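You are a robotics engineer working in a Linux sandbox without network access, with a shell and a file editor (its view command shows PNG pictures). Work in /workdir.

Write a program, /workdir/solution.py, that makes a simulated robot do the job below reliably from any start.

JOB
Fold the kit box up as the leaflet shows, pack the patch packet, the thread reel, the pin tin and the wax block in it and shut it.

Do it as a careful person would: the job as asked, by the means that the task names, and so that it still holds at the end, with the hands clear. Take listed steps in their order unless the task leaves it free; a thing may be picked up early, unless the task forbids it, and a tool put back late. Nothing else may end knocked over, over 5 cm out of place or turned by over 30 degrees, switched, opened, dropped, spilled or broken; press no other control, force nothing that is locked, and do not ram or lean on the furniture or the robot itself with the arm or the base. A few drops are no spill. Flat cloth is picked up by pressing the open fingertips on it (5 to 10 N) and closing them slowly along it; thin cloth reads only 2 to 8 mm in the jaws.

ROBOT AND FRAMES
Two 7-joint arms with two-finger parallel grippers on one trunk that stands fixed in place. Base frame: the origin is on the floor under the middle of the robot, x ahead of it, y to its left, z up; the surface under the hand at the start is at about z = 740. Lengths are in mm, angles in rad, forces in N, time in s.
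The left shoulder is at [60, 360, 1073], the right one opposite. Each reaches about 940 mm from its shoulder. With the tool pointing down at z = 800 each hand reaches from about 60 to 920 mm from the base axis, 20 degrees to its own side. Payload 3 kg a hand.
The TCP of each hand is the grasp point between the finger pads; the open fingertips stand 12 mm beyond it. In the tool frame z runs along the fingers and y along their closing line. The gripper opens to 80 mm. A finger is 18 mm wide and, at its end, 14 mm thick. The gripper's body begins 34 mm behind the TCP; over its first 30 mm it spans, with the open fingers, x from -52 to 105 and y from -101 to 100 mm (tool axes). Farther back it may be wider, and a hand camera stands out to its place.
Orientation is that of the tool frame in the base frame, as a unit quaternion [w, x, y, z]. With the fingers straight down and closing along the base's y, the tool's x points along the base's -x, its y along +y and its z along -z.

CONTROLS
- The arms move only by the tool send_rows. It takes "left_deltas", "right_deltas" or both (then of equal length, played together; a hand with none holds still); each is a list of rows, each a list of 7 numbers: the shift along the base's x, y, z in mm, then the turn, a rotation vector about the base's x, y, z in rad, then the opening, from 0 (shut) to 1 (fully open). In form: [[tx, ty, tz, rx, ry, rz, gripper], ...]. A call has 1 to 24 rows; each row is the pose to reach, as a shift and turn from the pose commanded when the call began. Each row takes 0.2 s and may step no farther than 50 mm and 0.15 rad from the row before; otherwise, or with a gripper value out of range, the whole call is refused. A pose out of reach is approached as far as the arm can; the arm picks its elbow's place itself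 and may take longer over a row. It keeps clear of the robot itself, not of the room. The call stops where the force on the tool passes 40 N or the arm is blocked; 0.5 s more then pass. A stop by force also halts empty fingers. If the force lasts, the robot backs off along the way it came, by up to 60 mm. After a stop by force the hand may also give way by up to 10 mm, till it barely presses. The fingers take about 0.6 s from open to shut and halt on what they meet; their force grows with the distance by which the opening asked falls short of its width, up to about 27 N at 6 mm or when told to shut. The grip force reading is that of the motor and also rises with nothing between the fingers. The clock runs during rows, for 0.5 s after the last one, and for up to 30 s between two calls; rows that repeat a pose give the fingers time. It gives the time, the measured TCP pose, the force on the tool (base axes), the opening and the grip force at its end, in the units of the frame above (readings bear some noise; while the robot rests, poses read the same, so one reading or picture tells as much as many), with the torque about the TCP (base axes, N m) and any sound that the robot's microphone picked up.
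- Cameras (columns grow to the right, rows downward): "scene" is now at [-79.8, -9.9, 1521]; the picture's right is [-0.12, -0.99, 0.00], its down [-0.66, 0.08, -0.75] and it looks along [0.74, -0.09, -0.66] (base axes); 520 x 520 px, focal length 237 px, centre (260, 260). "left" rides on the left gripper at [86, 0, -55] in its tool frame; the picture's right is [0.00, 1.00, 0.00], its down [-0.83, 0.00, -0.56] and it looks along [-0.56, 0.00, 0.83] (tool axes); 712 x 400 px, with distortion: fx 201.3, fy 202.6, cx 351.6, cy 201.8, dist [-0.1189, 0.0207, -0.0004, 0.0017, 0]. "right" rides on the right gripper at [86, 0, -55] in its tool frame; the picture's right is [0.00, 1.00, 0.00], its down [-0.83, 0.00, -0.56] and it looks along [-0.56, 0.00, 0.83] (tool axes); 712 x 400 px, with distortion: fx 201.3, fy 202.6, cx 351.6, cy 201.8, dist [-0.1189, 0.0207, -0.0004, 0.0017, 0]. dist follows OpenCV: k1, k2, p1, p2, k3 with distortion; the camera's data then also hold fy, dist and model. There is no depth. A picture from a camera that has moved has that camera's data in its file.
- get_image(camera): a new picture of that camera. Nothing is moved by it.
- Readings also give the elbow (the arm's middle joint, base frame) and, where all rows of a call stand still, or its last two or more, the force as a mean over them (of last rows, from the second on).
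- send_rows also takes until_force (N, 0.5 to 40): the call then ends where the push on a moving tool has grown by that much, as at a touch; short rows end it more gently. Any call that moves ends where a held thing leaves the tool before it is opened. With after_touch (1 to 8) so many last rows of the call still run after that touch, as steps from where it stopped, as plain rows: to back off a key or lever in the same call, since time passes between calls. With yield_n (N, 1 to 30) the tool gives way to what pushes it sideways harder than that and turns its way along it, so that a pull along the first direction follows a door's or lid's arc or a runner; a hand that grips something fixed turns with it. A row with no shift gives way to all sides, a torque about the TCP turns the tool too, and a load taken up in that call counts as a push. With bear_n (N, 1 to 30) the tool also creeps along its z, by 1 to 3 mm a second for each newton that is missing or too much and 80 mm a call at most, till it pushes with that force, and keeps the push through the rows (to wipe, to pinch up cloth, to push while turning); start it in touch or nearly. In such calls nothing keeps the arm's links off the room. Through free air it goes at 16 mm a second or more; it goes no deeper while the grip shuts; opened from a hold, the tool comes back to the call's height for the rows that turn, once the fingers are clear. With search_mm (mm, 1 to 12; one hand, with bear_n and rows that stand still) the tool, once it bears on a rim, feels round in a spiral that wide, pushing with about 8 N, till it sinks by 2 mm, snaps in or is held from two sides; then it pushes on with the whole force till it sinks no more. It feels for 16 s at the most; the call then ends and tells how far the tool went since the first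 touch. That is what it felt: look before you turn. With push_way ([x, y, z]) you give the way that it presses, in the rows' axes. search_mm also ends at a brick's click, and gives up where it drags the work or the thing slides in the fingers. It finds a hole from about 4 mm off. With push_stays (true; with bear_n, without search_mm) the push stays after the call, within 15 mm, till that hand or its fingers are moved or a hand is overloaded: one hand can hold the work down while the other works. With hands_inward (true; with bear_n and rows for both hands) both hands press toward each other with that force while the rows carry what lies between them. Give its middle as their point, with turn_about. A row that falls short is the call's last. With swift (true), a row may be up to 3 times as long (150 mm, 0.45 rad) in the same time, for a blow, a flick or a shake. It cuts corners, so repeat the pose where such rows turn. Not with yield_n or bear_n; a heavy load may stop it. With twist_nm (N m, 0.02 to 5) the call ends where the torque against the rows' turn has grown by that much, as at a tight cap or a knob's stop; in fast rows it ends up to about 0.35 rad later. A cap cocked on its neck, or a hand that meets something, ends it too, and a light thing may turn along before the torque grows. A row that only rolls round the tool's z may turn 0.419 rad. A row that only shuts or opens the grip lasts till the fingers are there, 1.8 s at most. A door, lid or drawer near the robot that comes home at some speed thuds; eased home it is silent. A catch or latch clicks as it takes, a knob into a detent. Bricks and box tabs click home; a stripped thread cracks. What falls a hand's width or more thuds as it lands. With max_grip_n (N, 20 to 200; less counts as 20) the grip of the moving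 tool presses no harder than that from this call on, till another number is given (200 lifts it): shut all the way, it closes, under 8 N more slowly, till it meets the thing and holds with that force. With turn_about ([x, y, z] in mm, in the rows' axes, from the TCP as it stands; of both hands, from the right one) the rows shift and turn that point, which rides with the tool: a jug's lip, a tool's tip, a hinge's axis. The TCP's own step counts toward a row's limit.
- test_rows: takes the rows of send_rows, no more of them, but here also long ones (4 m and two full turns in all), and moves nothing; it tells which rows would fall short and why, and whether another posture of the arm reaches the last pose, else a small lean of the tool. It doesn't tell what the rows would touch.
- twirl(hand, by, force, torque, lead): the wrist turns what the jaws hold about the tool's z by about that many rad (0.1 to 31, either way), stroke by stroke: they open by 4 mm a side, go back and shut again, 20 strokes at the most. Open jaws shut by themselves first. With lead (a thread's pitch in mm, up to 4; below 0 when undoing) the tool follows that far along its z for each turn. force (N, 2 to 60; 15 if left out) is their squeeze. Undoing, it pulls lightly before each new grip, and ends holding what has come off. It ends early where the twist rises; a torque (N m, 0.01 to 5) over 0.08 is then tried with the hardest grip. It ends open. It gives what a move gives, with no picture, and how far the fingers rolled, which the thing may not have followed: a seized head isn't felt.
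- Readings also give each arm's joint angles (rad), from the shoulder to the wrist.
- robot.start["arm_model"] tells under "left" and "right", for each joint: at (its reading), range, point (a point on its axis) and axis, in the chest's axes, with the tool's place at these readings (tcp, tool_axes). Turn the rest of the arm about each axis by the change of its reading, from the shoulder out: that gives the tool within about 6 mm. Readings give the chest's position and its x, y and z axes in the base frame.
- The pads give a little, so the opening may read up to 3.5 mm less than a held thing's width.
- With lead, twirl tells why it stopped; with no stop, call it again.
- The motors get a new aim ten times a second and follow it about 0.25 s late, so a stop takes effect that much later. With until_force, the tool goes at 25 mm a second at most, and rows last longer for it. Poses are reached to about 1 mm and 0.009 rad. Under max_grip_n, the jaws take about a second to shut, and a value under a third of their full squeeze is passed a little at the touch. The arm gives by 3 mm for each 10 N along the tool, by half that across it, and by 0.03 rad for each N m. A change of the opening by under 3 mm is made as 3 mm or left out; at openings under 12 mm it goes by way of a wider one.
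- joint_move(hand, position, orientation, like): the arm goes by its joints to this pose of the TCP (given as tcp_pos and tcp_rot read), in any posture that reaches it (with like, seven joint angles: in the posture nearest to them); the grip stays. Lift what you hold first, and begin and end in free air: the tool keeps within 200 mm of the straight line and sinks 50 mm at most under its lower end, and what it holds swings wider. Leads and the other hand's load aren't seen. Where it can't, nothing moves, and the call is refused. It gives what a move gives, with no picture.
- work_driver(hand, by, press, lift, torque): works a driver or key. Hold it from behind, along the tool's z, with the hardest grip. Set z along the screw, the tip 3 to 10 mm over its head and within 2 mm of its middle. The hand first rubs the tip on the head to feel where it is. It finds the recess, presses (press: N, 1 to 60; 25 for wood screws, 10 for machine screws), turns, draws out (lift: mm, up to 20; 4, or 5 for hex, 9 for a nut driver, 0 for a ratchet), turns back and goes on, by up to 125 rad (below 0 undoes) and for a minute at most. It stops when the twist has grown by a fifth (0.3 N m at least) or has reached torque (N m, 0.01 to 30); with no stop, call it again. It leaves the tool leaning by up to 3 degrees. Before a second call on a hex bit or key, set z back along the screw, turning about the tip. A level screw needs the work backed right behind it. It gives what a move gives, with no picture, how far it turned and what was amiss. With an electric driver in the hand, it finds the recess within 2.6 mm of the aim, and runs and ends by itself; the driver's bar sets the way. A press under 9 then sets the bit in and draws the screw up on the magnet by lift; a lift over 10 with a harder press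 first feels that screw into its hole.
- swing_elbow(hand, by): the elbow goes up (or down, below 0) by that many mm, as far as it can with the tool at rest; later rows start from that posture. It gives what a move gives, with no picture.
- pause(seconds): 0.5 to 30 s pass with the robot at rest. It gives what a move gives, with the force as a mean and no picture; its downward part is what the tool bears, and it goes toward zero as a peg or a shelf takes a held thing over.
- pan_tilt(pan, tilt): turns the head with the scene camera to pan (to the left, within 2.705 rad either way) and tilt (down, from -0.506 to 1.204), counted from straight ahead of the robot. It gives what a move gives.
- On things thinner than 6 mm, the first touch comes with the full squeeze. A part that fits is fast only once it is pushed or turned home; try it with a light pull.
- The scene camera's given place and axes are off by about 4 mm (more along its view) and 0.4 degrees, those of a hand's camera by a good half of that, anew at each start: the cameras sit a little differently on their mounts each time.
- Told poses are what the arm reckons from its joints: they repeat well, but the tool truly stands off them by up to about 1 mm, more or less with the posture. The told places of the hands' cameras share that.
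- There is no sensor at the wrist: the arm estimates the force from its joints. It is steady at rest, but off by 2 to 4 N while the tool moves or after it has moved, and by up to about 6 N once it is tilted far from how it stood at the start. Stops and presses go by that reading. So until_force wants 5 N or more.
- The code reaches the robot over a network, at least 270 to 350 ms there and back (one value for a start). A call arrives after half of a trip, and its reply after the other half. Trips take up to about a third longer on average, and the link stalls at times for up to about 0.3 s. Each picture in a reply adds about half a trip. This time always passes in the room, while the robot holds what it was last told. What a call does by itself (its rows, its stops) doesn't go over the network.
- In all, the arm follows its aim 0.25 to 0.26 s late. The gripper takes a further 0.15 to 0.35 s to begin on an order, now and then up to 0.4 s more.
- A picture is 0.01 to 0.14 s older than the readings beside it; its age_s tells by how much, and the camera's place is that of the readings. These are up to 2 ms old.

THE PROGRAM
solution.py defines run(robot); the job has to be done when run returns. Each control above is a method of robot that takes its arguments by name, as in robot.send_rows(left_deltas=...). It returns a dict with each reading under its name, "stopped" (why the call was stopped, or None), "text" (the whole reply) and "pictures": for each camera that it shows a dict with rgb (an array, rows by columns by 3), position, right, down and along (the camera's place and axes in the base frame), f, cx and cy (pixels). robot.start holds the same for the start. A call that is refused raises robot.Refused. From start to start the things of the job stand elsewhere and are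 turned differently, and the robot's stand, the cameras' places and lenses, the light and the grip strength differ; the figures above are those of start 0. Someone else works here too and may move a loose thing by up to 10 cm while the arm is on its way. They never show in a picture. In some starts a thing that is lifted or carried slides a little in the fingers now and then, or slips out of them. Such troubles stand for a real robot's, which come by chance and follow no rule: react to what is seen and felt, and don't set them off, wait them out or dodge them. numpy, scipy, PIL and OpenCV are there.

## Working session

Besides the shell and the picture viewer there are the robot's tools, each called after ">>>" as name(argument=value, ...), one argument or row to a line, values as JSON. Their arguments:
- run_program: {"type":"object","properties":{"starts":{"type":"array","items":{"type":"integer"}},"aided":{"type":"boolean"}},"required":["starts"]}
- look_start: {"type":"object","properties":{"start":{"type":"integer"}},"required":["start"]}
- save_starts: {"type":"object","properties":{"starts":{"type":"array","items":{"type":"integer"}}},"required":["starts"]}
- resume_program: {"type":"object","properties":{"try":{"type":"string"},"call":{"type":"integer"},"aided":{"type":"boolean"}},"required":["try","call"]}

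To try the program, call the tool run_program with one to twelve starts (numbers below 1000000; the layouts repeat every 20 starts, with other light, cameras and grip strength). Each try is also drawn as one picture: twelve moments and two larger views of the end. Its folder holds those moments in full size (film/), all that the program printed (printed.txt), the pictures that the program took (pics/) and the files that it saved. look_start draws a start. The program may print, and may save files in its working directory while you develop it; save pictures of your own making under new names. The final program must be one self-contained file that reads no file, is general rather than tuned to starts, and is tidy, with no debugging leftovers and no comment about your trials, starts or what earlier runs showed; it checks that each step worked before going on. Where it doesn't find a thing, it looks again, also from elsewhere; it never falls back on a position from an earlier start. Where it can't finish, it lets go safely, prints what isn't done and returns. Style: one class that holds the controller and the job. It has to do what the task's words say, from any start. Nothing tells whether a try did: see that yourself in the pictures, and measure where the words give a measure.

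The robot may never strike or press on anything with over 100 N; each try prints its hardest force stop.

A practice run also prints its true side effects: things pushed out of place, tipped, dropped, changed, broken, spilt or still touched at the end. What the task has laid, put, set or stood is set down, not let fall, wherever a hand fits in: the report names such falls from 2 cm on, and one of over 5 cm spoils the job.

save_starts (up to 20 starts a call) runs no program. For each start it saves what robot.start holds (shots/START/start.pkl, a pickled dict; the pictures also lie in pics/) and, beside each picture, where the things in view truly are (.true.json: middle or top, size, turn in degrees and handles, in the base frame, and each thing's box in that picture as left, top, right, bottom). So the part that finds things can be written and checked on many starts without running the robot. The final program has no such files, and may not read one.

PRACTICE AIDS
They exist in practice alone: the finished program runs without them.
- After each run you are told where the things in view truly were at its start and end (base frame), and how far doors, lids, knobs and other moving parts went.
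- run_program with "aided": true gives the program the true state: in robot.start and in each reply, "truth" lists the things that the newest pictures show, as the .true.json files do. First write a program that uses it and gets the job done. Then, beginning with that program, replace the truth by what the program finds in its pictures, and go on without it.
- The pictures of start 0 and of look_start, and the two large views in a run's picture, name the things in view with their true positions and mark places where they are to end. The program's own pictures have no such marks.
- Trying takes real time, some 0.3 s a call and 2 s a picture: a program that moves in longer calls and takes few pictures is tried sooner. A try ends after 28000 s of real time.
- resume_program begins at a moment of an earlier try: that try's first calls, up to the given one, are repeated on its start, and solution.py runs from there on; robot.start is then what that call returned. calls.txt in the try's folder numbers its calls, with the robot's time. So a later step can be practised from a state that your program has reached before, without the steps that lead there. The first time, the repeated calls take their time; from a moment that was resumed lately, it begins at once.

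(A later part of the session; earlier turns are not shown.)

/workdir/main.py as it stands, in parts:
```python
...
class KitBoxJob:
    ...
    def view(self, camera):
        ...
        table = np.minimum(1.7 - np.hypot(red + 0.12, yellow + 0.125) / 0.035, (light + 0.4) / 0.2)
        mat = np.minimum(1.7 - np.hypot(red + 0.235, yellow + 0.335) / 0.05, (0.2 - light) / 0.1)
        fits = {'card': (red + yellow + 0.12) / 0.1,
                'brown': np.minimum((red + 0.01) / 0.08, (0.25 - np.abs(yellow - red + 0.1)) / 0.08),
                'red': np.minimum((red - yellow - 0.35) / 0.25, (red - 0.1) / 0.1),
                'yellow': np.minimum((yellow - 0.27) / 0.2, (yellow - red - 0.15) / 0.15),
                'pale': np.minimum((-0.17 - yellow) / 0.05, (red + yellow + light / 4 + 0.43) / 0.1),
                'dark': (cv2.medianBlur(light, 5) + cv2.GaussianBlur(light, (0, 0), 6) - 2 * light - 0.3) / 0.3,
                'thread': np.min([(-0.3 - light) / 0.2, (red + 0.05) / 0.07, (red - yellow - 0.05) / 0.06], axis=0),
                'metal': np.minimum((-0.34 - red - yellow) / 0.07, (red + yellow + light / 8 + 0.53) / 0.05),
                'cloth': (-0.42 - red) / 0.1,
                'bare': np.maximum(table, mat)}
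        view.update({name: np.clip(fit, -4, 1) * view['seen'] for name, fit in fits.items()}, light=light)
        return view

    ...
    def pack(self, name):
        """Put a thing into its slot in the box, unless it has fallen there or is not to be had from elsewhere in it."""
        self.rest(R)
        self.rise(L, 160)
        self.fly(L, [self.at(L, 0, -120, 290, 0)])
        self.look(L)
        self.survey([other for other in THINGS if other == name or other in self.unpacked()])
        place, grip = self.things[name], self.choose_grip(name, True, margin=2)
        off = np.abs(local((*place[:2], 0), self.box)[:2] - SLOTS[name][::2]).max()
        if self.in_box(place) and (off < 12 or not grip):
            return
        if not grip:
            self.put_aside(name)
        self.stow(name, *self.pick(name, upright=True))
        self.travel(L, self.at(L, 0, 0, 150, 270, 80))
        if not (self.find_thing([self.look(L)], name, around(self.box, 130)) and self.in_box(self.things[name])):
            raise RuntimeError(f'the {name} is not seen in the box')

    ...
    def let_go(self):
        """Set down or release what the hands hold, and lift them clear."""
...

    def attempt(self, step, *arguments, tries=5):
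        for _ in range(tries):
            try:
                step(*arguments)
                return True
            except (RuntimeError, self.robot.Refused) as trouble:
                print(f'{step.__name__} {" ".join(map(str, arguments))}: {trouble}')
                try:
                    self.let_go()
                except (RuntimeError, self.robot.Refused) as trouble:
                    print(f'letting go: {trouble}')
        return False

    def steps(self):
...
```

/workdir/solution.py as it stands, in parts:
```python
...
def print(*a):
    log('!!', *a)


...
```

```bash
cd /workdir && sh TL > /tmp/tl_before.txt 2>&1; python3 - <<'E'
s=open('main.py').read()
old="""                'thread': np.min([(-0.3 - light) / 0.2, (red + 0.05) / 0.07, (red - yellow - 0.05) / 0.06], axis=0),
"""
new="""                'thread': np.min([(-0.3 - light) / 0.2, (red + 0.05) / 0.07, (red - yellow - 0.05) / 0.06,
                                  (0.4 - red + yellow) / 0.1], axis=0),
"""
assert old in s
s=s.replace(old,new)
open('main.py','w').write(s)
E
sh TL > /tmp/tl_after.txt 2>&1; diff /tmp/tl_before.txt /tmp/tl_after.txt; awk 'length>120{print FILENAME": "FNR": "length}' main.py; python3 -m pyflakes main.py 2>&1 | head
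```

```text
main.py: 1167: 121
python3.13: No module named pyflakes
```

```bash
cd /workdir && cat /tmp/tl_after.txt; ls -d */ | head -50; ls tries 2>/dev/null | tail -20; cat S G mk.py; df -h . | tail -1
```

```text
15 far  0.98 [522 315 184] | 0.00 None | 1.32 [520 320 165]
16 far  0.00 None | 0.00 None | 1.25 [519 320 162]
17 far  1.25 [517 316 167] | 0.00 None | 0.00 None
18 far  0.00 None | 0.00 None | 1.42 [521 320 163]
19 far  0.00 None | 0.00 None | 0.00 None
20 near 0.00 None | 0.00 None | 1.35 [521 321 162]
21 near 0.00 None | 0.00 None | 1.33 [522 321 163]
22 near 0.00 None | 0.00 None | 1.40 [519 321 164]
23 near 0.00 None | 0.00 None | 1.31 [519 321 164]

15 far  0.88 [520 313  12] | 0.00 None | 1.08 [440 114 147]
16 far  0.00 None | 0.00 None | 0.00 None
17 far  0.00 None | 0.00 None | 0.00 None
18 far  0.00 [510 317   3] | 0.00 None | 0.00 None
19 far  0.00 None | 0.00 None | 0.88 [441 116 135]
30 near 0.00 None | 0.00 None | 0.82 [438 115 163]
31 near 0.00 None | 0.00 None | 0.00 None
32 near 0.00 None | 0.00 None | 1.01 [439 117 158]
33 near 0.00 None | 0.00 None | 0.00 None
34 near 0.00 None | 0.00 None | 0.95 [439 114 151]
35 near 0.00 None | 0.00 None | 0.93 [439 116 159]

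109 far  0.00 None | 1.63 [419 164  78] | 0.00 None
110 far  0.00 None | 0.00 None | 0.00 None
113 far  0.00 None | 1.53 [421 165  77] | 0.00 None
114 far  0.00 None | 1.63 [419 164  77] | 0.00 None
115 far  0.00 None | 1.63 [419 164  78] | 0.00 None

101 far  1.73 [757  81  82] | 0.00 None | 0.00 None
102 far  1.20 [758  82  69] | 0.00 None | 1.30 [763  82  82]
103 near 0.00 [815 -34  58] | 0.00 None | 1.34 [764  82  83]

115 far  0.00 None | 0.00 None | 1.36 [613 214  45]
116 far  0.00 None | 0.00 None | 0.92 [612 212  46]
117 far  0.93 [603 224  45] | 0.00 None | 1.14 [613 214  44]
118 near 0.00 None | 0.00 None | 1.20 [614 215  44]
old/
pics/
runs/
shots/
start0/
v/
#!/bin/bash
# S run : troubles of all starts of a run
for d in /workdir/runs/${1}_*; do echo -n "$(basename $d): "; python3 - $d <<'P'
import sys,re
step='';o=[]
for l in open(sys.argv[1]+'/log.txt'):
    l=l.strip()
    if l.startswith('#'): step=l.split()[0]; continue
    m=re.match(r'p\d+ [A-Z]+ (-?\d+)/(-?[\d.]+)',l)
    if m and abs(float(m[1])-float(m[2]))<5: continue
    if m or l.startswith('!!') or 'NOFIT' in l or 'NOT SEEN' in l and step!='#22' or 'limit' in l or 'blocked' in l or 'Error' in l or ' box [' in l or 'thud' in l:
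        o.append(step+' '+l[:110])
print(' ; '.join(o))
P
done
#!/bin/bash
# G [run] : log ; G run from to : moves between patterns
d=$(ls -d /workdir/runs/${1}* | tail -1)
if [ -z "$2" ]; then cut -c1-200 $d/log.txt | sed 's/<<module>:1//; s/ (the readings are from after the stop)//; s/; the commanded pose is now the measured one//' | awk '{printf "%s%s", (/^#|^!!|Trace|File|Error/ ? "\n" : " ; "), $0}'; echo
else sed -n "/$2/,/${3:-zzzz}/p" $d/moves.txt | sed 's/<<module>:1//; s/ (the readings are from after the stop)//; s/; the commanded pose is now the measured one//; s/\[ /[/g; s/ \]/]/g' | python3 -c "
import sys,re
last={}; lb=None
for l in sys.stdin:
    l=l.rstrip()
    if ' | ' in l or l.endswith('|'):
        a,b=l.rsplit('|',1); m=re.match(r' *(\[.*?\])(.*)',b); box,rest=(m[1],m[2]) if m else ('',b); o=[]
        if box!=lb: o.append(box); lb=box
        for k,v in re.findall(r'([A-Z]+)(-?\d+)',rest):
            if k not in last or abs(last[k]-int(v))>1: o.append(k+v); last[k]=int(v)
        a=re.sub(r'(?<=\d)\.\d(?=[ \]])','',a) if '${R:-}' else a
        a=re.sub(r'<\w+:\d+','',a)
        l=a+'| '+' '.join(o)
    print(l[:220])
"; fi
"""mk.py [trust] [stop=N] [tries=N] [from=RUN:INDEX] [code=FILE] -> solution.py (dev build)"""
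import sys,glob,pickle,base64,zlib
opt={}; state=''
for a in sys.argv[1:]:
    k,_,v=a.partition('=')
    if k=='trust': opt[k]=1
    elif k=='stop': opt[k]=int(v)
    elif k=='tries': opt['attempt']={'tries':int(v)}
    elif k=='code': opt[k]=open(v).read()
    elif k=='from':
        run,i=v.split(':'); d=glob.glob(f'runs/{run}*')[0]; S=[s for s in pickle.load(open(d+'/states.pkl','rb')) if s['index']==int(i)][0]
        st={**pickle.loads(S['state']),**S['more'],'index':int(i)}; state=base64.b64encode(zlib.compress(pickle.dumps(st))).decode()
        call=[l.split() for l in open(d+'/calls.txt')]; c=min(call,key=lambda l:abs(float(l[1])-S['t']))
        print('resume',d[5:],'call',c,S['tag'],S['t'])
m=open('main.py').read(); m=m[:m.index('def run(robot)')]
open('solution.py','w').write(m+open('dev.py').read().replace("'@STATE@'",repr(state)).replace("'@OPT@'",repr(opt)))
/dev/vda        252G  3.3G   78G   4% /
```

```bash
cd /workdir && python3 - <<'E'
s=open('main.py').read()
old='''        """Put a thing into its slot in the box, unless it has fallen there or is not to be had from elsewhere in it."""'''
new='''        """Put a thing into its slot; one that lies in the box is moved only if it is off its slot and can be had."""'''
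assert old in s
s=s.replace(old,new)
old='''    def attempt(self, step, *arguments, tries=5):
        for _ in range(tries):
            try:
                step(*arguments)
                return True
            except (RuntimeError, self.robot.Refused) as trouble:
                print(f'{step.__name__} {" ".join(map(str, arguments))}: {trouble}')
                try:
                    self.let_go()
                except (RuntimeError, self.robot.Refused) as trouble:
'''
new='''    def attempt(self, step, *arguments, tries=5):
        """Do a step; where it goes wrong, let go and begin it anew. Tells whether it got done."""
        troubles = (RuntimeError, ValueError, cv2.error, self.robot.Refused)
        for _ in range(tries):
            try:
                step(*arguments)
                return True
            except troubles as trouble:
                print(f'{step.__name__} {" ".join(map(str, arguments))}: {trouble}')
                try:
                    self.let_go()
                except troubles as trouble:
'''
assert old in s
s=s.replace(old,new)
open('main.py','w').write(s)
E
awk 'length>120{print FILENAME": "FNR": "length}' main.py; python3 -c "import main"; cp main.py solution.py; cp main.py old/main_v11.py
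```

```text
main.py: 1167: 121
```

>>> run_program(
  starts=[40,41,42,43,44,45,46,47,48,49],
)

```text
start 40: the program ran to its end; ended at 1435 s after 674 calls; force stops 0; side effects: none; picture: runs/068_start40/film.png
truly, at the start (base frame, mm): kit box middle [634.0, -253.0, 741.0], turned 178.0 degrees; patch packet middle [681.0, 34.0, 750.0], turned -129.0 degrees; kit box inside top [634.0, -255.0, 743.0], turned 178.0 degrees; thread reel middle [564.0, 45.0, 754.0], turned -8.0 degrees; pin tin middle [501.0, 124.0, 749.0], turned -60.0 degrees; wax block middle [400.0, 19.0, 749.0], turned -99.0 degrees; kit box inner wall middle [640.0, -89.0, 741.0], turned to -0.0 degrees (shut 90.0, open 0.0); kit box right front ear middle [526.0, -141.0, 741.0], turned to -0.0 degrees (shut 90.0, open 0.0); kit box wall top middle [639.0, -117.0, 741.0], turned to -0.0 degrees (shut 90.0, open 0.0); kit box right back ear middle [518.0, -356.0, 741.0], turned to 0.0 degrees (shut 90.0, open 0.0); kit box right side middle [522.0, -249.0, 741.0], turned to 0.0 degrees (shut 90.0, open 0.0); kit box front wall middle [638.0, -146.0, 741.0], turned to -0.0 degrees (shut 90.0, open 0.0); kit box back wall middle [629.0, -361.0, 741.0], turned to -0.0 degrees (shut 90.0, open 0.0); kit box right lid wing middle [524.0, -462.0, 741.0], turned to 0.0 degrees (shut 90.0, open 0.0); kit box lid middle [625.0, -462.0, 741.0], turned to 0.0 degrees (shut 90.0, open 0.0); folded teal t-shirt middle [444.0, 436.0, 791.0], turned -90.0 degrees
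truly, at the end (base frame, mm): folded teal t-shirt middle [444.0, 436.0, 791.0], turned -90.0 degrees; folded teal t-shirt middle [446.0, 442.0, 771.0], turned -89.0 degrees; folded teal t-shirt middle [434.0, 436.0, 750.0], turned -91.0 degrees; kit box wall top middle [475.0, 127.0, 793.0], turned to 88.9 degrees (shut 90.0, open 0.0); kit box front wall middle [475.0, 131.0, 767.0], turned to 89.4 degrees (shut 90.0, open 0.0); kit box inner wall middle [475.0, 124.0, 768.0], turned to 90.3 degrees (shut 90.0, open 0.0); cone dish middle [528.0, -708.0, 745.0], turned -90.0 degrees; kit box lid flap middle [475.0, 119.0, 771.0], turned to 87.0 degrees (shut 90.0, open 0.0); felt pad middle [618.0, -708.0, 746.0], turned -90.0 degrees; mast middle [718.0, -718.0, 851.0], turned -90.0 degrees; kit box lid middle [478.0, 42.0, 792.0], turned to 92.7 degrees (shut 90.0, open 0.0); cone dish middle [508.0, -793.0, 745.0], turned -90.0 degrees; kit box right lid wing middle [397.0, 43.0, 772.0], turned to 92.7 degrees (shut 90.0, open 0.0); kit box right side middle [391.0, 46.0, 767.0], turned to 89.6 degrees (shut 90.0, open 0.0)
truly, parts that move: kit box inner wall turns from 90 (shut) to 0 (open) degrees: -0 at the start, -0 to 110.1 on the way, 90.3 at the end; kit box right front ear turns from 90 (shut) to 0 (open) degrees: -0 at the start, -68.1 to 163.1 on the way, 89.6 at the end; kit box wall top turns from 90 (shut) to 0 (open) degrees: -0 at the start, -0 to 98 on the way, 88.9 at the end; kit box right back ear turns from 90 (shut) to 0 (open) degrees: 0 at the start, -68.1 to 172 on the way, 89.7 at the end; kit box right side turns from 90 (shut) to 0 (open) degrees: 0 at the start, 0 to 157.6 on the way, 89.6 at the end; kit box front wall turns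 from 90 (shut) to 0 (open) degrees: -0 at the start, -0 to 90.5 on the way, 89.4 at the end; kit box back wall turns from 90 (shut) to 0 (open) degrees: -0 at the start, -2 to 90.5 on the way, 87.6 at the end; kit box right lid wing turns from 90 (shut) to 0 (open) degrees: 0 at the start, 0 to 168.5 on the way, 92.7 at the end
The box is packed and shut.

start 41: the program ran to its end; ended at 1376 s after 653 calls; force stops 0; side effects: none; picture: runs/068_start41/film.png
truly, at the start (base frame, mm): kit box middle [678.0, -190.0, 741.0], turned 176.0 degrees; patch packet middle [643.0, 196.0, 750.0], turned -51.0 degrees; kit box inside top [678.0, -192.0, 743.0], turned 176.0 degrees; thread reel middle [534.0, -10.0, 754.0], turned -151.0 degrees; pin tin middle [650.0, 69.0, 749.0], turned -70.0 degrees; wax block middle [408.0, 36.0, 749.0], turned 68.0 degrees; kit box back wall middle [670.0, -297.0, 741.0], turned to -0.0 degrees (shut 90.0, open 0.0); kit box right back ear middle [558.0, -288.0, 741.0], turned to 0.0 degrees (shut 90.0, open 0.0); kit box lid middle [662.0, -399.0, 741.0], turned to 0.0 degrees (shut 90.0, open 0.0); kit box right lid wing middle [561.0, -394.0, 741.0], turned to 0.0 degrees (shut 90.0, open 0.0); kit box right side middle [566.0, -182.0, 741.0], turned to 0.0 degrees (shut 90.0, open 0.0); kit box left back ear middle [782.0, -305.0, 741.0], turned to 0.0 degrees (shut 90.0, open 0.0); kit box left lid wing middle [764.0, -410.0, 741.0], turned to 0.0 degrees (shut 90.0, open 0.0); kit box lid flap middle [655.0, -496.0, 741.0], turned to 0.0 degrees (shut 90.0, open 0.0); kit box left side middle [790.0, -198.0, 741.0], turned to 0.0 degrees (shut 90.0, open 0.0); kit box front wall middle [686.0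, -83.0, 741.0], turned to -0.0 degrees (shut 90.0, open 0.0)
truly, at the end (base frame, mm): folded teal t-shirt middle [494.0, 486.0, 791.0], turned -90.0 degrees; folded teal t-shirt middle [496.0, 492.0, 771.0], turned -89.0 degrees; folded teal t-shirt middle [484.0, 486.0, 750.0], turned -91.0 degrees; cone dish middle [578.0, -658.0, 745.0], turned -90.0 degrees; kit box wall top middle [471.0, 129.0, 793.0], turned to 88.5 degrees (shut 90.0, open 0.0); kit box front wall middle [471.0, 132.0, 767.0], turned to 89.4 degrees (shut 90.0, open 0.0); kit box inner wall middle [471.0, 125.0, 768.0], turned to 90.7 degrees (shut 90.0, open 0.0); felt pad middle [668.0, -658.0, 746.0], turned -90.0 degrees; cone dish middle [558.0, -743.0, 745.0], turned -90.0 degrees; kit box lid middle [472.0, 45.0, 789.0], turned to 93.4 degrees (shut 90.0, open 0.0); felt pad middle [653.0, -738.0, 746.0], turned -90.0 degrees; kit box right side middle [386.0, 49.0, 767.0], turned to 89.6 degrees (shut 90.0, open 0.0); kit box right lid wing middle [391.0, 45.0, 769.0], turned to 93.5 degrees (shut 90.0, open 0.0)
truly, parts that move: kit box back wall turns from 90 (shut) to 0 (open) degrees: -0 at the start, -2 to 90.5 on the way, 89 at the end; kit box right back ear turns from 90 (shut) to 0 (open) degrees: 0 at the start, -69.2 to 172 on the way, 89.5 at the end; kit box lid turns from 90 (shut) to 0 (open) degrees: 0 at the start, -4.1 to 93.4 on the way, 93.4 at the end; kit box right lid wing turns from 90 (shut) to 0 (open) degrees: 0 at the start, 0 to 170 on the way, 93.5 at the end; kit box right side turns from 90 (shut) to 0 (open) degrees: 0 at the start, 0 to 157.9 on the way, 89.6 at the end; kit box left back ear turns from 90 (shut) to 0 (open) degrees: 0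 at the start, -64.8 to 172 on the way, 90.5 at the end; kit box left lid wing turns from 90 (shut) to 0 (open) degrees: 0 at the start, 0 to 169.8 on the way, 90.3 at the end; kit box lid flap turns from 90 (shut) to 0 (open) degrees: 0 at the start, -0.1 to 136 on the way, 86.6 at the end
The box is packed and shut.

start 42: the program ran to its end; ended at 2081 s after 1041 calls; force stops 0; side effects: none; picture: runs/068_start42/film.png
truly, at the start (base frame, mm): kit box middle [539.0, -228.0, 741.0], turned 69.0 degrees; patch packet middle [884.0, 70.0, 750.0], turned -38.0 degrees; kit box inside top [537.0, -227.0, 743.0], turned 69.0 degrees; thread reel middle [736.0, 159.0, 754.0], turned -106.0 degrees; pin tin middle [732.0, -21.0, 749.0], turned 77.0 degrees; wax block middle [655.0, 180.0, 749.0], turned 19.0 degrees; kit box back wall middle [439.0, -189.0, 741.0], turned to -0.0 degrees (shut 90.0, open 0.0); kit box left side middle [498.0, -332.0, 741.0], turned to 0.0 degrees (shut 90.0, open 0.0); kit box left back ear middle [399.0, -293.0, 741.0], turned to 0.0 degrees (shut 90.0, open 0.0); kit box right side middle [580.0, -123.0, 741.0], turned to -0.0 degrees (shut 90.0, open 0.0); kit box right back ear middle [480.0, -85.0, 741.0], turned to 0.0 degrees (shut 90.0, open 0.0); kit box lid middle [344.0, -151.0, 741.0], turned to -0.0 degrees (shut 90.0, open 0.0); kit box front wall middle [639.0, -267.0, 741.0], turned to -0.0 degrees (shut 90.0, open 0.0); kit box left lid wing middle [304.0, -245.0, 741.0], turned to 0.0 degrees (shut 90.0, open 0.0); kit box left front ear middle [598.0, -371.0, 741.0], turned to -0.0 degrees (shut 90.0, open 0.0); kit box wall top middle [666.0, -278.0, 741.0], turned to -0.0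 degrees (shut 90.0, open 0.0)
truly, at the end (base frame, mm): folded teal t-shirt middle [544.0, 436.0, 791.0], turned -90.0 degrees; folded teal t-shirt middle [546.0, 442.0, 771.0], turned -89.0 degrees; folded teal t-shirt middle [534.0, 436.0, 750.0], turned -91.0 degrees; kit box wall top middle [472.0, 130.0, 793.0], turned to 88.8 degrees (shut 90.0, open 0.0); kit box front wall middle [472.0, 133.0, 767.0], turned to 89.4 degrees (shut 90.0, open 0.0); kit box inner wall middle [472.0, 126.0, 768.0], turned to 90.4 degrees (shut 90.0, open 0.0); cone dish middle [628.0, -708.0, 745.0], turned -90.0 degrees; kit box lid middle [475.0, 44.0, 791.0], turned to 93.2 degrees (shut 90.0, open 0.0); kit box right side middle [388.0, 48.0, 767.0], turned to 89.6 degrees (shut 90.0, open 0.0); kit box right lid wing middle [394.0, 44.0, 772.0], turned to 93.5 degrees (shut 90.0, open 0.0)
truly, parts that move: kit box back wall turns from 90 (shut) to 0 (open) degrees: -0 at the start, -1.9 to 90.5 on the way, 87.6 at the end; kit box left side turns from 90 (shut) to 0 (open) degrees: 0 at the start, 0 to 157.6 on the way, 89.6 at the end; kit box left back ear turns from 90 (shut) to 0 (open) degrees: 0 at the start, -68.1 to 172 on the way, 90.1 at the end; kit box right side turns from 90 (shut) to 0 (open) degrees: -0 at the start, -0 to 157.6 on the way, 89.6 at the end; kit box right back ear turns from 90 (shut) to 0 (open) degrees: 0 at the start, -68.2 to 172 on the way, 89.9 at the end; kit box lid turns from 90 (shut) to 0 (open) degrees: -0 at the start, -4.1 to 93.2 on the way, 93.2 at the end; kit box front wall turns from 90 (shut) to 0 (open) degrees: -0 at the start, -0.9 to 90.5 on the way, 89.4 at the end; kit box left lid wing turns from 90 (shut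) to 0 (open) degrees: 0 at the start, 0 to 169.2 on the way, 90.5 at the end
fold_front : the tabs have not clicked in
fold_front : the tabs have not clicked in
fold_front : the tabs have not clicked in
The box is packed and shut.

start 43: the program ran to its end; ended at 1367 s after 633 calls; force stops 0; side effects: none; picture: runs/068_start43/film.png
truly, at the start (base frame, mm): kit box middle [643.0, -188.0, 741.0], turned 155.0 degrees; patch packet middle [726.0, 141.0, 750.0], turned -122.0 degrees; kit box inside top [643.0, -190.0, 743.0], turned 155.0 degrees; thread reel middle [441.0, 36.0, 754.0], turned 9.0 degrees; pin tin middle [842.0, 64.0, 749.0], turned 102.0 degrees; wax block middle [631.0, 133.0, 749.0], turned -120.0 degrees; kit box back wall middle [599.0, -286.0, 741.0], turned to -0.0 degrees (shut 90.0, open 0.0); kit box right back ear middle [497.0, -239.0, 741.0], turned to 0.0 degrees (shut 90.0, open 0.0); kit box right side middle [541.0, -142.0, 741.0], turned to 0.0 degrees (shut 90.0, open 0.0); kit box lid middle [556.0, -378.0, 741.0], turned to 0.0 degrees (shut 90.0, open 0.0); kit box left back ear middle [701.0, -332.0, 741.0], turned to 0.0 degrees (shut 90.0, open 0.0); kit box right lid wing middle [463.0, -339.0, 741.0], turned to 0.0 degrees (shut 90.0, open 0.0); kit box left side middle [745.0, -235.0, 741.0], turned to 0.0 degrees (shut 90.0, open 0.0); kit box front wall middle [688.0, -90.0, 741.0], turned to -0.0 degrees (shut 90.0, open 0.0); kit box left lid wing middle [648.0, -424.0, 741.0], turned to 0.0 degrees (shut 90.0, open 0.0); kit box right front ear middle [586.0, -44.0, 741.0], turned to -0.0 degrees (shut 90.0, open 0.0)
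truly, at the end (base frame, mm): folded teal t-shirt middle [494.0, 486.0, 791.0], turned -90.0 degrees; folded teal t-shirt middle [496.0, 492.0, 771.0], turned -89.0 degrees; folded teal t-shirt middle [484.0, 486.0, 750.0], turned -91.0 degrees; cone dish middle [578.0, -658.0, 745.0], turned -90.0 degrees; kit box wall top middle [470.0, 127.0, 793.0], turned to 89.5 degrees (shut 90.0, open 0.0); kit box front wall middle [470.0, 130.0, 767.0], turned to 89.4 degrees (shut 90.0, open 0.0); kit box inner wall middle [470.0, 123.0, 767.0], turned to 89.6 degrees (shut 90.0, open 0.0); kit box lid flap middle [470.0, 118.0, 771.0], turned to 87.1 degrees (shut 90.0, open 0.0); felt pad middle [668.0, -658.0, 746.0], turned -90.0 degrees; cone dish middle [558.0, -743.0, 745.0], turned -90.0 degrees; kit box lid middle [473.0, 41.0, 792.0], turned to 92.5 degrees (shut 90.0, open 0.0); felt pad middle [653.0, -738.0, 746.0], turned -90.0 degrees
truly, parts that move: kit box back wall turns from 90 (shut) to 0 (open) degrees: -0 at the start, -1.9 to 90.5 on the way, 87.5 at the end; kit box right back ear turns from 90 (shut) to 0 (open) degrees: 0 at the start, -69.8 to 172 on the way, 89.6 at the end; kit box right side turns from 90 (shut) to 0 (open) degrees: 0 at the start, 0 to 158.1 on the way, 89.5 at the end; kit box lid turns from 90 (shut) to 0 (open) degrees: 0 at the start, -4 to 92.5 on the way, 92.5 at the end; kit box left back ear turns from 90 (shut) to 0 (open) degrees: 0 at the start, -68.3 to 172 on the way, 89.7 at the end; kit box right lid wing turns from 90 (shut) to 0 (open) degrees: 0 at the start, 0 to 169 on the way, 93.2 at the end; kit box left side turns from 90 (shut) to 0 (open) degrees: 0 at the start, 0 to 157.7 on the way, 89.6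 at the end; kit box front wall turns from 90 (shut) to 0 (open) degrees: -0 at the start, -0.2 to 90.5 on the way, 89.4 at the end
The box is packed and shut.

start 44: the program ran to its end; ended at 1420 s after 649 calls; force stops 0; side effects: none; picture: runs/068_start44/film.png
truly, at the start (base frame, mm): kit box middle [578.0, -199.0, 741.0], turned -168.0 degrees; patch packet middle [548.0, 143.0, 750.0], turned 126.0 degrees; kit box inside top [578.0, -200.0, 743.0], turned -168.0 degrees; thread reel middle [423.0, 37.0, 754.0], turned -85.0 degrees; pin tin middle [803.0, 70.0, 749.0], turned 112.0 degrees; wax block middle [667.0, 85.0, 749.0], turned 106.0 degrees; kit box back wall middle [601.0, -304.0, 741.0], turned to -0.0 degrees (shut 90.0, open 0.0); kit box right back ear middle [491.0, -327.0, 741.0], turned to 0.0 degrees (shut 90.0, open 0.0); kit box left back ear middle [710.0, -279.0, 741.0], turned to 0.0 degrees (shut 90.0, open 0.0); kit box right side middle [468.0, -223.0, 741.0], turned to 0.0 degrees (shut 90.0, open 0.0); kit box left side middle [687.0, -175.0, 741.0], turned to 0.0 degrees (shut 90.0, open 0.0); kit box lid middle [623.0, -403.0, 741.0], turned to 0.0 degrees (shut 90.0, open 0.0); kit box inner wall middle [542.0, -38.0, 741.0], turned to -0.0 degrees (shut 90.0, open 0.0); kit box right lid wing middle [524.0, -428.0, 741.0], turned to 0.0 degrees (shut 90.0, open 0.0); kit box front wall middle [555.0, -94.0, 741.0], turned to -0.0 degrees (shut 90.0, open 0.0); kit box left lid wing middle [723.0, -385.0, 741.0], turned to 0.0 degrees (shut 90.0, open 0.0)
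truly, at the end (base frame, mm): folded teal t-shirt middle [444.0, 486.0, 791.0], turned -90.0 degrees; folded teal t-shirt middle [446.0, 492.0, 771.0], turned -89.0 degrees; folded teal t-shirt middle [434.0, 486.0, 750.0], turned -91.0 degrees; cone dish middle [528.0, -658.0, 745.0], turned -90.0 degrees; kit box wall top middle [480.0, 128.0, 793.0], turned to 88.3 degrees (shut 90.0, open 0.0); kit box front wall middle [480.0, 132.0, 767.0], turned to 89.4 degrees (shut 90.0, open 0.0); felt pad middle [618.0, -658.0, 746.0], turned -90.0 degrees; kit box inner wall middle [480.0, 125.0, 768.0], turned to 90.9 degrees (shut 90.0, open 0.0); cone dish middle [508.0, -743.0, 745.0], turned -90.0 degrees; mast middle [718.0, -718.0, 851.0], turned -90.0 degrees; felt pad middle [603.0, -738.0, 746.0], turned -90.0 degrees; kit box lid middle [481.0, 43.0, 791.0], turned to 93.4 degrees (shut 90.0, open 0.0); kit box right side middle [395.0, 48.0, 767.0], turned to 89.6 degrees (shut 90.0, open 0.0); kit box right lid wing middle [401.0, 44.0, 771.0], turned to 93.9 degrees (shut 90.0, open 0.0)
truly, parts that move: kit box back wall turns from 90 (shut) to 0 (open) degrees: -0 at the start, -2 to 90.5 on the way, 87.6 at the end; kit box right back ear turns from 90 (shut) to 0 (open) degrees: 0 at the start, -69.5 to 172 on the way, 89.4 at the end; kit box left back ear turns from 90 (shut) to 0 (open) degrees: 0 at the start, -64 to 172 on the way, 89.5 at the end; kit box right side turns from 90 (shut) to 0 (open) degrees: 0 at the start, 0 to 158 on the way, 89.6 at the end; kit box left side turns from 90 (shut) to 0 (open) degrees: 0 at the start, 0 to 156.3 on the way, 89.6 at the end; kit box lid turns from 90 (shut) to 0 (open) degrees: 0 at the start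, -4.1 to 93.4 on the way, 93.4 at the end; kit box inner wall turns from 90 (shut) to 0 (open) degrees: -0 at the start, -0 to 109.3 on the way, 90.9 at the end; kit box right lid wing turns from 90 (shut) to 0 (open) degrees: 0 at the start, 0 to 170.5 on the way, 93.9 at the end
The box is packed and shut.

start 45: the program ran to its end; ended at 1308 s after 637 calls; force stops 0; side effects: none; picture: runs/068_start45/film.png
truly, at the start (base frame, mm): kit box middle [634.0, -109.0, 741.0], turned -174.0 degrees; patch packet middle [697.0, 225.0, 750.0], turned -1.0 degrees; kit box inside top [634.0, -110.0, 743.0], turned -174.0 degrees; thread reel middle [542.0, 154.0, 754.0], turned 151.0 degrees; pin tin middle [869.0, 196.0, 749.0], turned 60.0 degrees; wax block middle [788.0, 310.0, 749.0], turned 27.0 degrees; kit box right side middle [522.0, -120.0, 741.0], turned to 0.0 degrees (shut 90.0, open 0.0); kit box right back ear middle [533.0, -227.0, 741.0], turned to 0.0 degrees (shut 90.0, open 0.0); kit box right front ear middle [511.0, -13.0, 741.0], turned to -0.0 degrees (shut 90.0, open 0.0); kit box back wall middle [645.0, -215.0, 741.0], turned to -0.0 degrees (shut 90.0, open 0.0); kit box front wall middle [622.0, -2.0, 741.0], turned to -0.0 degrees (shut 90.0, open 0.0); kit box wall top middle [619.0, 27.0, 741.0], turned to -0.0 degrees (shut 90.0, open 0.0); kit box right lid wing middle [555.0, -331.0, 741.0], turned to 0.0 degrees (shut 90.0, open 0.0); kit box inner wall middle [616.0, 55.0, 741.0], turned to -0.0 degrees (shut 90.0, open 0.0); kit box left side middle [745.0, -97.0, 741.0], turned to 0.0 degrees (shut 90.0, open 0.0); kit box lid middle [656.0, -317.0, 741.0], turned to 0.0 degrees (shut 90.0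, open 0.0)
truly, at the end (base frame, mm): folded teal t-shirt middle [494.0, 586.0, 791.0], turned -90.0 degrees; folded teal t-shirt middle [496.0, 592.0, 771.0], turned -89.0 degrees; folded teal t-shirt middle [484.0, 586.0, 750.0], turned -91.0 degrees; cone dish middle [578.0, -558.0, 745.0], turned -90.0 degrees; cone dish middle [558.0, -643.0, 745.0], turned -90.0 degrees; felt pad middle [668.0, -558.0, 746.0], turned -90.0 degrees; kit box wall top middle [474.0, 129.0, 793.0], turned to 89.0 degrees (shut 90.0, open 0.0); kit box front wall middle [474.0, 133.0, 767.0], turned to 89.4 degrees (shut 90.0, open 0.0); mast middle [768.0, -568.0, 851.0], turned -90.0 degrees; kit box inner wall middle [474.0, 125.0, 767.0], turned to 90.2 degrees (shut 90.0, open 0.0); felt pad middle [653.0, -638.0, 746.0], turned -90.0 degrees; mast middle [768.0, -618.0, 851.0], turned -90.0 degrees; cone dish middle [558.0, -728.0, 745.0], turned -90.0 degrees; felt pad middle [658.0, -718.0, 746.0], turned -90.0 degrees; kit box lid middle [476.0, 44.0, 792.0], turned to 93.0 degrees (shut 90.0, open 0.0); kit box right side middle [389.0, 49.0, 767.0], turned to 89.6 degrees (shut 90.0, open 0.0)
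truly, parts that move: kit box right side turns from 90 (shut) to 0 (open) degrees: 0 at the start, 0 to 158.3 on the way, 89.6 at the end; kit box right back ear turns from 90 (shut) to 0 (open) degrees: 0 at the start, -70.4 to 172 on the way, 89.4 at the end; kit box right front ear turns from 90 (shut) to 0 (open) degrees: -0 at the start, -70.4 to 163.4 on the way, 89.6 at the end; kit box back wall turns from 90 (shut) to 0 (open) degrees: -0 at the start, -2.2 to 90.5 on the way, 87.6 at the end; kit box front wall turns from 90 (shut) to 0 (open) degrees: -0 at the start, -0.3 to 90.5 on the way, 89.4 at the end; kit box wall top turns from 90 (shut) to 0 (open) degrees: -0 at the start, -0.1 to 98.2 on the way, 89 at the end; kit box right lid wing turns from 90 (shut) to 0 (open) degrees: 0 at the start, 0 to 170.6 on the way, 93.5 at the end; kit box inner wall turns from 90 (shut) to 0 (open) degrees: -0 at the start, -0 to 109.1 on the way, 90.2 at the end
The box is packed and shut.

start 46: the program ran to its end; ended at 1314 s after 635 calls; force stops 0; side effects: none; picture: runs/068_start46/film.png
truly, at the start (base frame, mm): kit box middle [559.0, -195.0, 741.0], turned -180.0 degrees; patch packet middle [662.0, 205.0, 750.0], turned 136.0 degrees; kit box inside top [559.0, -197.0, 743.0], turned -180.0 degrees; thread reel middle [769.0, 145.0, 754.0], turned 178.0 degrees; pin tin middle [583.0, 79.0, 749.0], turned 34.0 degrees; wax block middle [483.0, 57.0, 749.0], turned 143.0 degrees; kit box left side middle [671.0, -195.0, 741.0], turned to 0.0 degrees (shut 90.0, open 0.0); kit box left back ear middle [671.0, -301.0, 741.0], turned to 0.0 degrees (shut 90.0, open 0.0); kit box back wall middle [559.0, -302.0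, 741.0], turned to -0.0 degrees (shut 90.0, open 0.0); box leaflet middle [886.0, -210.0, 873.0], turned -88.0 degrees; folded teal t-shirt middle [444.0, 436.0, 791.0], turned -90.0 degrees; kit box left front ear middle [670.0, -87.0, 741.0], turned to -0.0 degrees (shut 90.0, open 0.0); kit box front wall middle [558.0, -88.0, 741.0], turned to -0.0 degrees (shut 90.0, open 0.0); kit box left lid wing middle [661.0, -407.0, 741.0], turned to 0.0 degrees (shut 90.0, open 0.0); kit box lid middle [560.0, -404.0, 741.0], turned to 0.0 degrees (shut 90.0, open 0.0); kit box right side middle [447.0, -196.0, 741.0], turned to 0.0 degrees (shut 90.0, open 0.0)
truly, at the end (base frame, mm): folded teal t-shirt middle [444.0, 436.0, 791.0], turned -90.0 degrees; folded teal t-shirt middle [446.0, 442.0, 771.0], turned -89.0 degrees; folded teal t-shirt middle [434.0, 436.0, 750.0], turned -91.0 degrees; kit box wall top middle [477.0, 129.0, 793.0], turned to 88.8 degrees (shut 90.0, open 0.0); kit box front wall middle [477.0, 132.0, 767.0], turned to 89.4 degrees (shut 90.0, open 0.0); kit box inner wall middle [477.0, 125.0, 768.0], turned to 90.4 degrees (shut 90.0, open 0.0); cone dish middle [528.0, -708.0, 745.0], turned -90.0 degrees; kit box lid flap middle [477.0, 120.0, 771.0], turned to 87.1 degrees (shut 90.0, open 0.0); felt pad middle [618.0, -708.0, 746.0], turned -90.0 degrees; mast middle [718.0, -718.0, 851.0], turned -90.0 degrees; kit box lid middle [479.0, 43.0, 792.0], turned to 92.7 degrees (shut 90.0, open 0.0); cone dish middle [508.0, -793.0, 745.0], turned -90.0 degrees; kit box right lid wing middle [398.0, 45.0, 773.0], turned to 93.1 degrees (shut 90.0, open 0.0); kit box right side middle [392.0, 49.0, 767.0], turned to 89.5 degrees (shut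 90.0, open 0.0)
truly, parts that move: kit box left side turns from 90 (shut) to 0 (open) degrees: 0 at the start, 0 to 157.5 on the way, 89.6 at the end; kit box left back ear turns from 90 (shut) to 0 (open) degrees: 0 at the start, -67.9 to 172 on the way, 89.8 at the end; kit box back wall turns from 90 (shut) to 0 (open) degrees: -0 at the start, -2.1 to 90.5 on the way, 87.6 at the end; kit box left front ear turns from 90 (shut) to 0 (open) degrees: -0 at the start, -67.9 to 162 on the way, 89.6 at the end; kit box front wall turns from 90 (shut) to 0 (open) degrees: -0 at the start, -0.4 to 90.5 on the way, 89.4 at the end; kit box left lid wing turns from 90 (shut) to 0 (open) degrees: 0 at the start, 0 to 169.7 on the way, 90.5 at the end; kit box lid turns from 90 (shut) to 0 (open) degrees: 0 at the start, -4.3 to 92.7 on the way, 92.7 at the end; kit box right side turns from 90 (shut) to 0 (open) degrees: 0 at the start, 0 to 158.3 on the way, 89.5 at the end
The box is packed and shut.

start 47: the program ran to its end; ended at 1319 s after 617 calls; force stops 0; side effects: none; picture: runs/068_start47/film.png
truly, at the start (base frame, mm): kit box middle [437.0, -201.0, 741.0], turned -179.0 degrees; patch packet middle [705.0, 141.0, 750.0], turned 144.0 degrees; kit box inside top [437.0, -203.0, 743.0], turned -179.0 degrees; thread reel middle [605.0, 13.0, 754.0], turned -72.0 degrees; pin tin middle [690.0, 5.0, 749.0], turned -85.0 degrees; wax block middle [612.0, 253.0, 749.0], turned -32.0 degrees; kit box left side middle [549.0, -198.0, 741.0], turned to 0.0 degrees (shut 90.0, open 0.0); kit box left back ear middle [551.0, -305.0, 741.0], turned to 0.0 degrees (shut 90.0, open 0.0); kit box left front ear middle [546.0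, -91.0, 741.0], turned to -0.0 degrees (shut 90.0, open 0.0); kit box back wall middle [439.0, -308.0, 741.0], turned to -0.0 degrees (shut 90.0, open 0.0); kit box front wall middle [434.0, -94.0, 741.0], turned to -0.0 degrees (shut 90.0, open 0.0); kit box wall top middle [434.0, -65.0, 741.0], turned to -0.0 degrees (shut 90.0, open 0.0); kit box inner wall middle [433.0, -36.0, 741.0], turned to -0.0 degrees (shut 90.0, open 0.0); kit box right side middle [325.0, -204.0, 741.0], turned to 0.0 degrees (shut 90.0, open 0.0); folded teal t-shirt middle [444.0, 436.0, 791.0], turned -90.0 degrees; kit box right back ear middle [328.0, -310.0, 741.0], turned to 0.0 degrees (shut 90.0, open 0.0)
truly, at the end (base frame, mm): folded teal t-shirt middle [444.0, 436.0, 791.0], turned -90.0 degrees; folded teal t-shirt middle [446.0, 442.0, 771.0], turned -89.0 degrees; folded teal t-shirt middle [434.0, 436.0, 750.0], turned -91.0 degrees; kit box wall top middle [472.0, 127.0, 793.0], turned to 88.4 degrees (shut 90.0, open 0.0); kit box front wall middle [472.0, 130.0, 767.0], turned to 89.4 degrees (shut 90.0, open 0.0); kit box inner wall middle [472.0, 123.0, 768.0], turned to 90.8 degrees (shut 90.0, open 0.0); cone dish middle [528.0, -708.0, 745.0], turned -90.0 degrees; felt pad middle [618.0, -708.0, 746.0], turned -90.0 degrees; mast middle [718.0, -718.0, 851.0], turned -90.0 degrees; box leaflet middle [836.0, -359.0, 873.0], turned -88.0 degrees; kit box lid middle [474.0, 43.0, 789.0], turned to 92.7 degrees (shut 90.0, open 0.0); cone dish middle [508.0, -793.0, 745.0], turned -90.0 degrees; kit box right side middle [388.0, 46.0, 767.0], turned to 89.5 degrees (shut 90.0, open 0.0); kit box right lid wing middle [393.0, 43.0, 769.0], turned to 93.3 degrees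 (shut 90.0, open 0.0)
truly, parts that move: kit box left side turns from 90 (shut) to 0 (open) degrees: 0 at the start, 0 to 157.5 on the way, 89.6 at the end; kit box left back ear turns from 90 (shut) to 0 (open) degrees: 0 at the start, -68 to 172 on the way, 90.9 at the end; kit box left front ear turns from 90 (shut) to 0 (open) degrees: -0 at the start, -68.1 to 161.7 on the way, 89.6 at the end; kit box back wall turns from 90 (shut) to 0 (open) degrees: -0 at the start, -2 to 90.5 on the way, 89.8 at the end; kit box front wall turns from 90 (shut) to 0 (open) degrees: -0 at the start, -0.1 to 90.5 on the way, 89.4 at the end; kit box wall top turns from 90 (shut) to 0 (open) degrees: -0 at the start, -0 to 97.6 on the way, 88.4 at the end; kit box inner wall turns from 90 (shut) to 0 (open) degrees: -0 at the start, -0 to 109.4 on the way, 90.8 at the end; kit box right side turns from 90 (shut) to 0 (open) degrees: 0 at the start, 0 to 158.3 on the way, 89.5 at the end
The box is packed and shut.

start 48: the program ran to its end; ended at 1417 s after 650 calls; force stops 0; side effects: none; picture: runs/068_start48/film.png
truly, at the start (base frame, mm): kit box middle [527.0, -164.0, 741.0], turned 87.0 degrees; patch packet middle [744.0, -2.0, 750.0], turned -5.0 degrees; kit box inside top [525.0, -164.0, 743.0], turned 87.0 degrees; thread reel middle [619.0, 37.0, 754.0], turned 60.0 degrees; pin tin middle [532.0, 30.0, 749.0], turned -78.0 degrees; wax block middle [634.0, 106.0, 749.0], turned -67.0 degrees; kit box left side middle [521.0, -276.0, 741.0], turned to -0.0 degrees (shut 90.0, open 0.0); kit box left back ear middle [414.0, -270.0, 741.0], turned to 0.0 degrees (shut 90.0, open 0.0); kit box left front ear middle [628.0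, -282.0, 741.0], turned to -0.0 degrees (shut 90.0, open 0.0); kit box back wall middle [420.0, -158.0, 741.0], turned to -0.0 degrees (shut 90.0, open 0.0); kit box left lid wing middle [309.0, -254.0, 741.0], turned to 0.0 degrees (shut 90.0, open 0.0); folded teal t-shirt middle [444.0, 436.0, 791.0], turned -90.0 degrees; kit box front wall middle [634.0, -170.0, 741.0], turned to -0.0 degrees (shut 90.0, open 0.0); folded teal t-shirt middle [446.0, 442.0, 771.0], turned -89.0 degrees; kit box lid middle [318.0, -152.0, 741.0], turned to 0.0 degrees (shut 90.0, open 0.0); kit box wall top middle [663.0, -172.0, 741.0], turned to -0.0 degrees (shut 90.0, open 0.0)
truly, at the end (base frame, mm): folded teal t-shirt middle [444.0, 436.0, 791.0], turned -90.0 degrees; folded teal t-shirt middle [446.0, 442.0, 771.0], turned -89.0 degrees; folded teal t-shirt middle [434.0, 436.0, 750.0], turned -91.0 degrees; kit box wall top middle [474.0, 128.0, 793.0], turned to 89.1 degrees (shut 90.0, open 0.0); kit box front wall middle [474.0, 131.0, 767.0], turned to 89.4 degrees (shut 90.0, open 0.0); kit box inner wall middle [474.0, 124.0, 767.0], turned to 90.1 degrees (shut 90.0, open 0.0); cone dish middle [528.0, -708.0, 745.0], turned -90.0 degrees; kit box lid flap middle [474.0, 119.0, 771.0], turned to 87.2 degrees (shut 90.0, open 0.0); felt pad middle [618.0, -708.0, 746.0], turned -90.0 degrees; mast middle [718.0, -718.0, 851.0], turned -90.0 degrees; kit box lid middle [475.0, 42.0, 792.0], turned to 92.5 degrees (shut 90.0, open 0.0); cone dish middle [508.0, -793.0, 745.0], turned -90.0 degrees; kit box right lid wing middle [395.0, 44.0, 773.0], turned to 94.1 degrees (shut 90.0, open 0.0); kit box right side middle [388.0, 48.0, 767.0], turned to 89.6 degrees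 (shut 90.0, open 0.0)
truly, parts that move: kit box left side turns from 90 (shut) to 0 (open) degrees: -0 at the start, -0 to 156.9 on the way, 89.6 at the end; kit box left back ear turns from 90 (shut) to 0 (open) degrees: 0 at the start, -65.8 to 172 on the way, 90.1 at the end; kit box left front ear turns from 90 (shut) to 0 (open) degrees: -0 at the start, -65.8 to 165.9 on the way, 89.6 at the end; kit box back wall turns from 90 (shut) to 0 (open) degrees: -0 at the start, -2.1 to 90.6 on the way, 87.6 at the end; kit box left lid wing turns from 90 (shut) to 0 (open) degrees: 0 at the start, 0 to 169.6 on the way, 90.3 at the end; kit box front wall turns from 90 (shut) to 0 (open) degrees: -0 at the start, -0 to 90.5 on the way, 89.4 at the end; kit box lid turns from 90 (shut) to 0 (open) degrees: 0 at the start, -4.2 to 92.5 on the way, 92.5 at the end; kit box wall top turns from 90 (shut) to 0 (open) degrees: -0 at the start, -0 to 98.3 on the way, 89.1 at the end
The box is packed and shut.

start 49: the program ran to its end; ended at 1331 s after 611 calls; force stops 0; side effects: none; picture: runs/068_start49/film.png
truly, at the start (base frame, mm): kit box middle [620.0, -66.0, 741.0], turned -175.0 degrees; patch packet middle [753.0, 273.0, 750.0], turned 155.0 degrees; kit box inside top [620.0, -68.0, 743.0], turned -175.0 degrees; thread reel middle [530.0, 175.0, 754.0], turned -63.0 degrees; pin tin middle [560.0, 326.0, 749.0], turned 4.0 degrees; wax block middle [673.0, 410.0, 749.0], turned -42.0 degrees; kit box right side middle [508.0, -76.0, 741.0], turned to 0.0 degrees (shut 90.0, open 0.0); kit box right front ear middle [499.0, 31.0, 741.0], turned to -0.0 degrees (shut 90.0, open 0.0); folded teal t-shirt middle [494.0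, 636.0, 791.0], turned -90.0 degrees; kit box right back ear middle [518.0, -182.0, 741.0], turned to 0.0 degrees (shut 90.0, open 0.0); folded teal t-shirt middle [496.0, 642.0, 771.0], turned -89.0 degrees; kit box front wall middle [611.0, 41.0, 741.0], turned to -0.0 degrees (shut 90.0, open 0.0); kit box wall top middle [608.0, 69.0, 741.0], turned to -0.0 degrees (shut 90.0, open 0.0); folded teal t-shirt middle [484.0, 636.0, 750.0], turned -91.0 degrees; kit box inner wall middle [606.0, 98.0, 741.0], turned to -0.0 degrees (shut 90.0, open 0.0); kit box back wall middle [629.0, -173.0, 741.0], turned to -0.0 degrees (shut 90.0, open 0.0)
truly, at the end (base frame, mm): folded teal t-shirt middle [494.0, 636.0, 791.0], turned -90.0 degrees; cone dish middle [578.0, -508.0, 745.0], turned -90.0 degrees; folded teal t-shirt middle [496.0, 642.0, 771.0], turned -89.0 degrees; cone dish middle [558.0, -593.0, 745.0], turned -90.0 degrees; folded teal t-shirt middle [484.0, 636.0, 750.0], turned -91.0 degrees; felt pad middle [668.0, -508.0, 746.0], turned -90.0 degrees; felt pad middle [653.0, -588.0, 746.0], turned -90.0 degrees; mast middle [768.0, -518.0, 851.0], turned -90.0 degrees; kit box wall top middle [475.0, 127.0, 793.0], turned to 88.6 degrees (shut 90.0, open 0.0); cone dish middle [558.0, -678.0, 745.0], turned -90.0 degrees; kit box front wall middle [475.0, 130.0, 767.0], turned to 89.4 degrees (shut 90.0, open 0.0); mast middle [768.0, -568.0, 851.0], turned -90.0 degrees; kit box inner wall middle [475.0, 123.0, 768.0], turned to 90.6 degrees (shut 90.0, open 0.0); kit box lid flap middle [475.0, 119.0, 772.0], turned to 87.4 degrees (shut 90.0, open 0.0); felt pad middle [658.0, -668.0, 746.0], turned -90.0 degrees; cone spindle middle [768.0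, -618.0, 805.0], turned -90.0 degrees
truly, parts that move: kit box right side turns from 90 (shut) to 0 (open) degrees: 0 at the start, 0 to 158 on the way, 89.6 at the end; kit box right front ear turns from 90 (shut) to 0 (open) degrees: -0 at the start, -69.4 to 165 on the way, 89.6 at the end; kit box right back ear turns from 90 (shut) to 0 (open) degrees: 0 at the start, -69.3 to 172 on the way, 90 at the end; kit box front wall turns from 90 (shut) to 0 (open) degrees: -0 at the start, -0.2 to 90.5 on the way, 89.4 at the end; kit box wall top turns from 90 (shut) to 0 (open) degrees: -0 at the start, -0.1 to 97.9 on the way, 88.6 at the end; kit box inner wall turns from 90 (shut) to 0 (open) degrees: -0 at the start, -0 to 108.8 on the way, 90.6 at the end; kit box back wall turns from 90 (shut) to 0 (open) degrees: -0 at the start, -2 to 90.6 on the way, 87.6 at the end; kit box right lid wing turns from 90 (shut) to 0 (open) degrees: 0 at the start, 0 to 169.2 on the way, 93 at the end
The box is packed and shut.
```

```bash
cd /workdir && ls runs/068_start42 && ls runs/068_start42/pics | wc -l && ls runs/068_start42/pics | head -8 && head -5 runs/068_start42/calls.txt | cut -c1-400; ls runs/068_start42/film; cat pv.py
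```

```text
calls.txt
film
film.png
pics
printed.txt
solution.py
238
000_left.json
000_left.png
000_right.json
000_right.png
000_scene.json
000_scene.png
003_scene.json
003_scene.png
1 2.3 s send_rows
2 4.2 s send_rows
3 4.5 s get_image
4 7.1 s send_rows
5 7.7 s get_image
00_0s.png
01_59s.png
02_109s.png
03_183s.png
04_299s.png
05_469s.png
06_756s.png
07_932s.png
08_1149s.png
09_1414s.png
10_1744s.png
11_2081s.png
"""pv.py run picks [cols] [scale] [w]: program's pictures (undistorted) with the believed model; also a loader"""
import sys,glob,pickle,json,numpy as np,cv2,ov,ds
from main import *
def load(run):
    d=glob.glob(f'runs/{run}*')[0]; P=pickle.load(open(d+'/pics.pkl','rb')); fs=[f for f in sorted(glob.glob(d+'/pics/*.png'),key=lambda f:int(f.split('/')[-1].split('_')[0])) if '/000_' not in f]
    more=pickle.load(open(d+'/states.pkl','rb'))[-1]['more']
    meta=[json.load(open(f[:-4]+'.json')) for f in fs]; k=0
    for p in P:
        for i in range(k,len(fs)):
            if fs[i].endswith(p['cam']+'.png') and np.allclose(meta[i]['position'],p['position'],atol=.06): p['file']=fs[i]; k=i+1; break
        p['run']=d[5:8]; p['more']=more
    return P
def job(p,cls=KitBoxJob):
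    c=ds.load(p['file']); j=cls(ds.Rb({**p['reply'],'pictures':{p['cam']:c}})); j.__dict__.update(pickle.loads(p['state'])); j.__dict__.update(p['more']); j.lie.update({n:THINGS[n][k] for n,k in j.__dict__.get('lies',{}).items()}); return j,c
def tbox(p): t=p['T']['kit box']; return np.array([*t['centre'][:2],t['yaw']])
if __name__=='__main__':
    a=sys.argv; P=load(a[1]); cols=int(a[3]) if len(a)>3 else 3; sc=float(a[4]) if len(a)>4 else .55; ims=[]
    for i in map(int,a[2].split(',')):
        p=P[i]; j,c=job(p); v=j.view(p['cam']); im=cv2.convertScaleAbs(ov.undist(c,p['cam']),alpha=1.25)
        if len(a)>5: ov.wire(im,v,j.box_solids())
        im=cv2.resize(im[:560,130:970] if p['cam']!='scene' else np.pad(im[110:670],((0,0),(30,30),(0,0))),None,fx=sc,fy=sc,interpolation=cv2.INTER_AREA); cv2.putText(im,f"{i} {p['tag']}",(5,14),0,.45,(0,0,255),1); ims.append(im)
    while len(ims)%cols: ims.append(ims[0]*0)
    cv2.imwrite('v/a.png',np.vstack([np.hstack(ims[i:i+cols]) for i in range(0,len(ims),cols)]))
```

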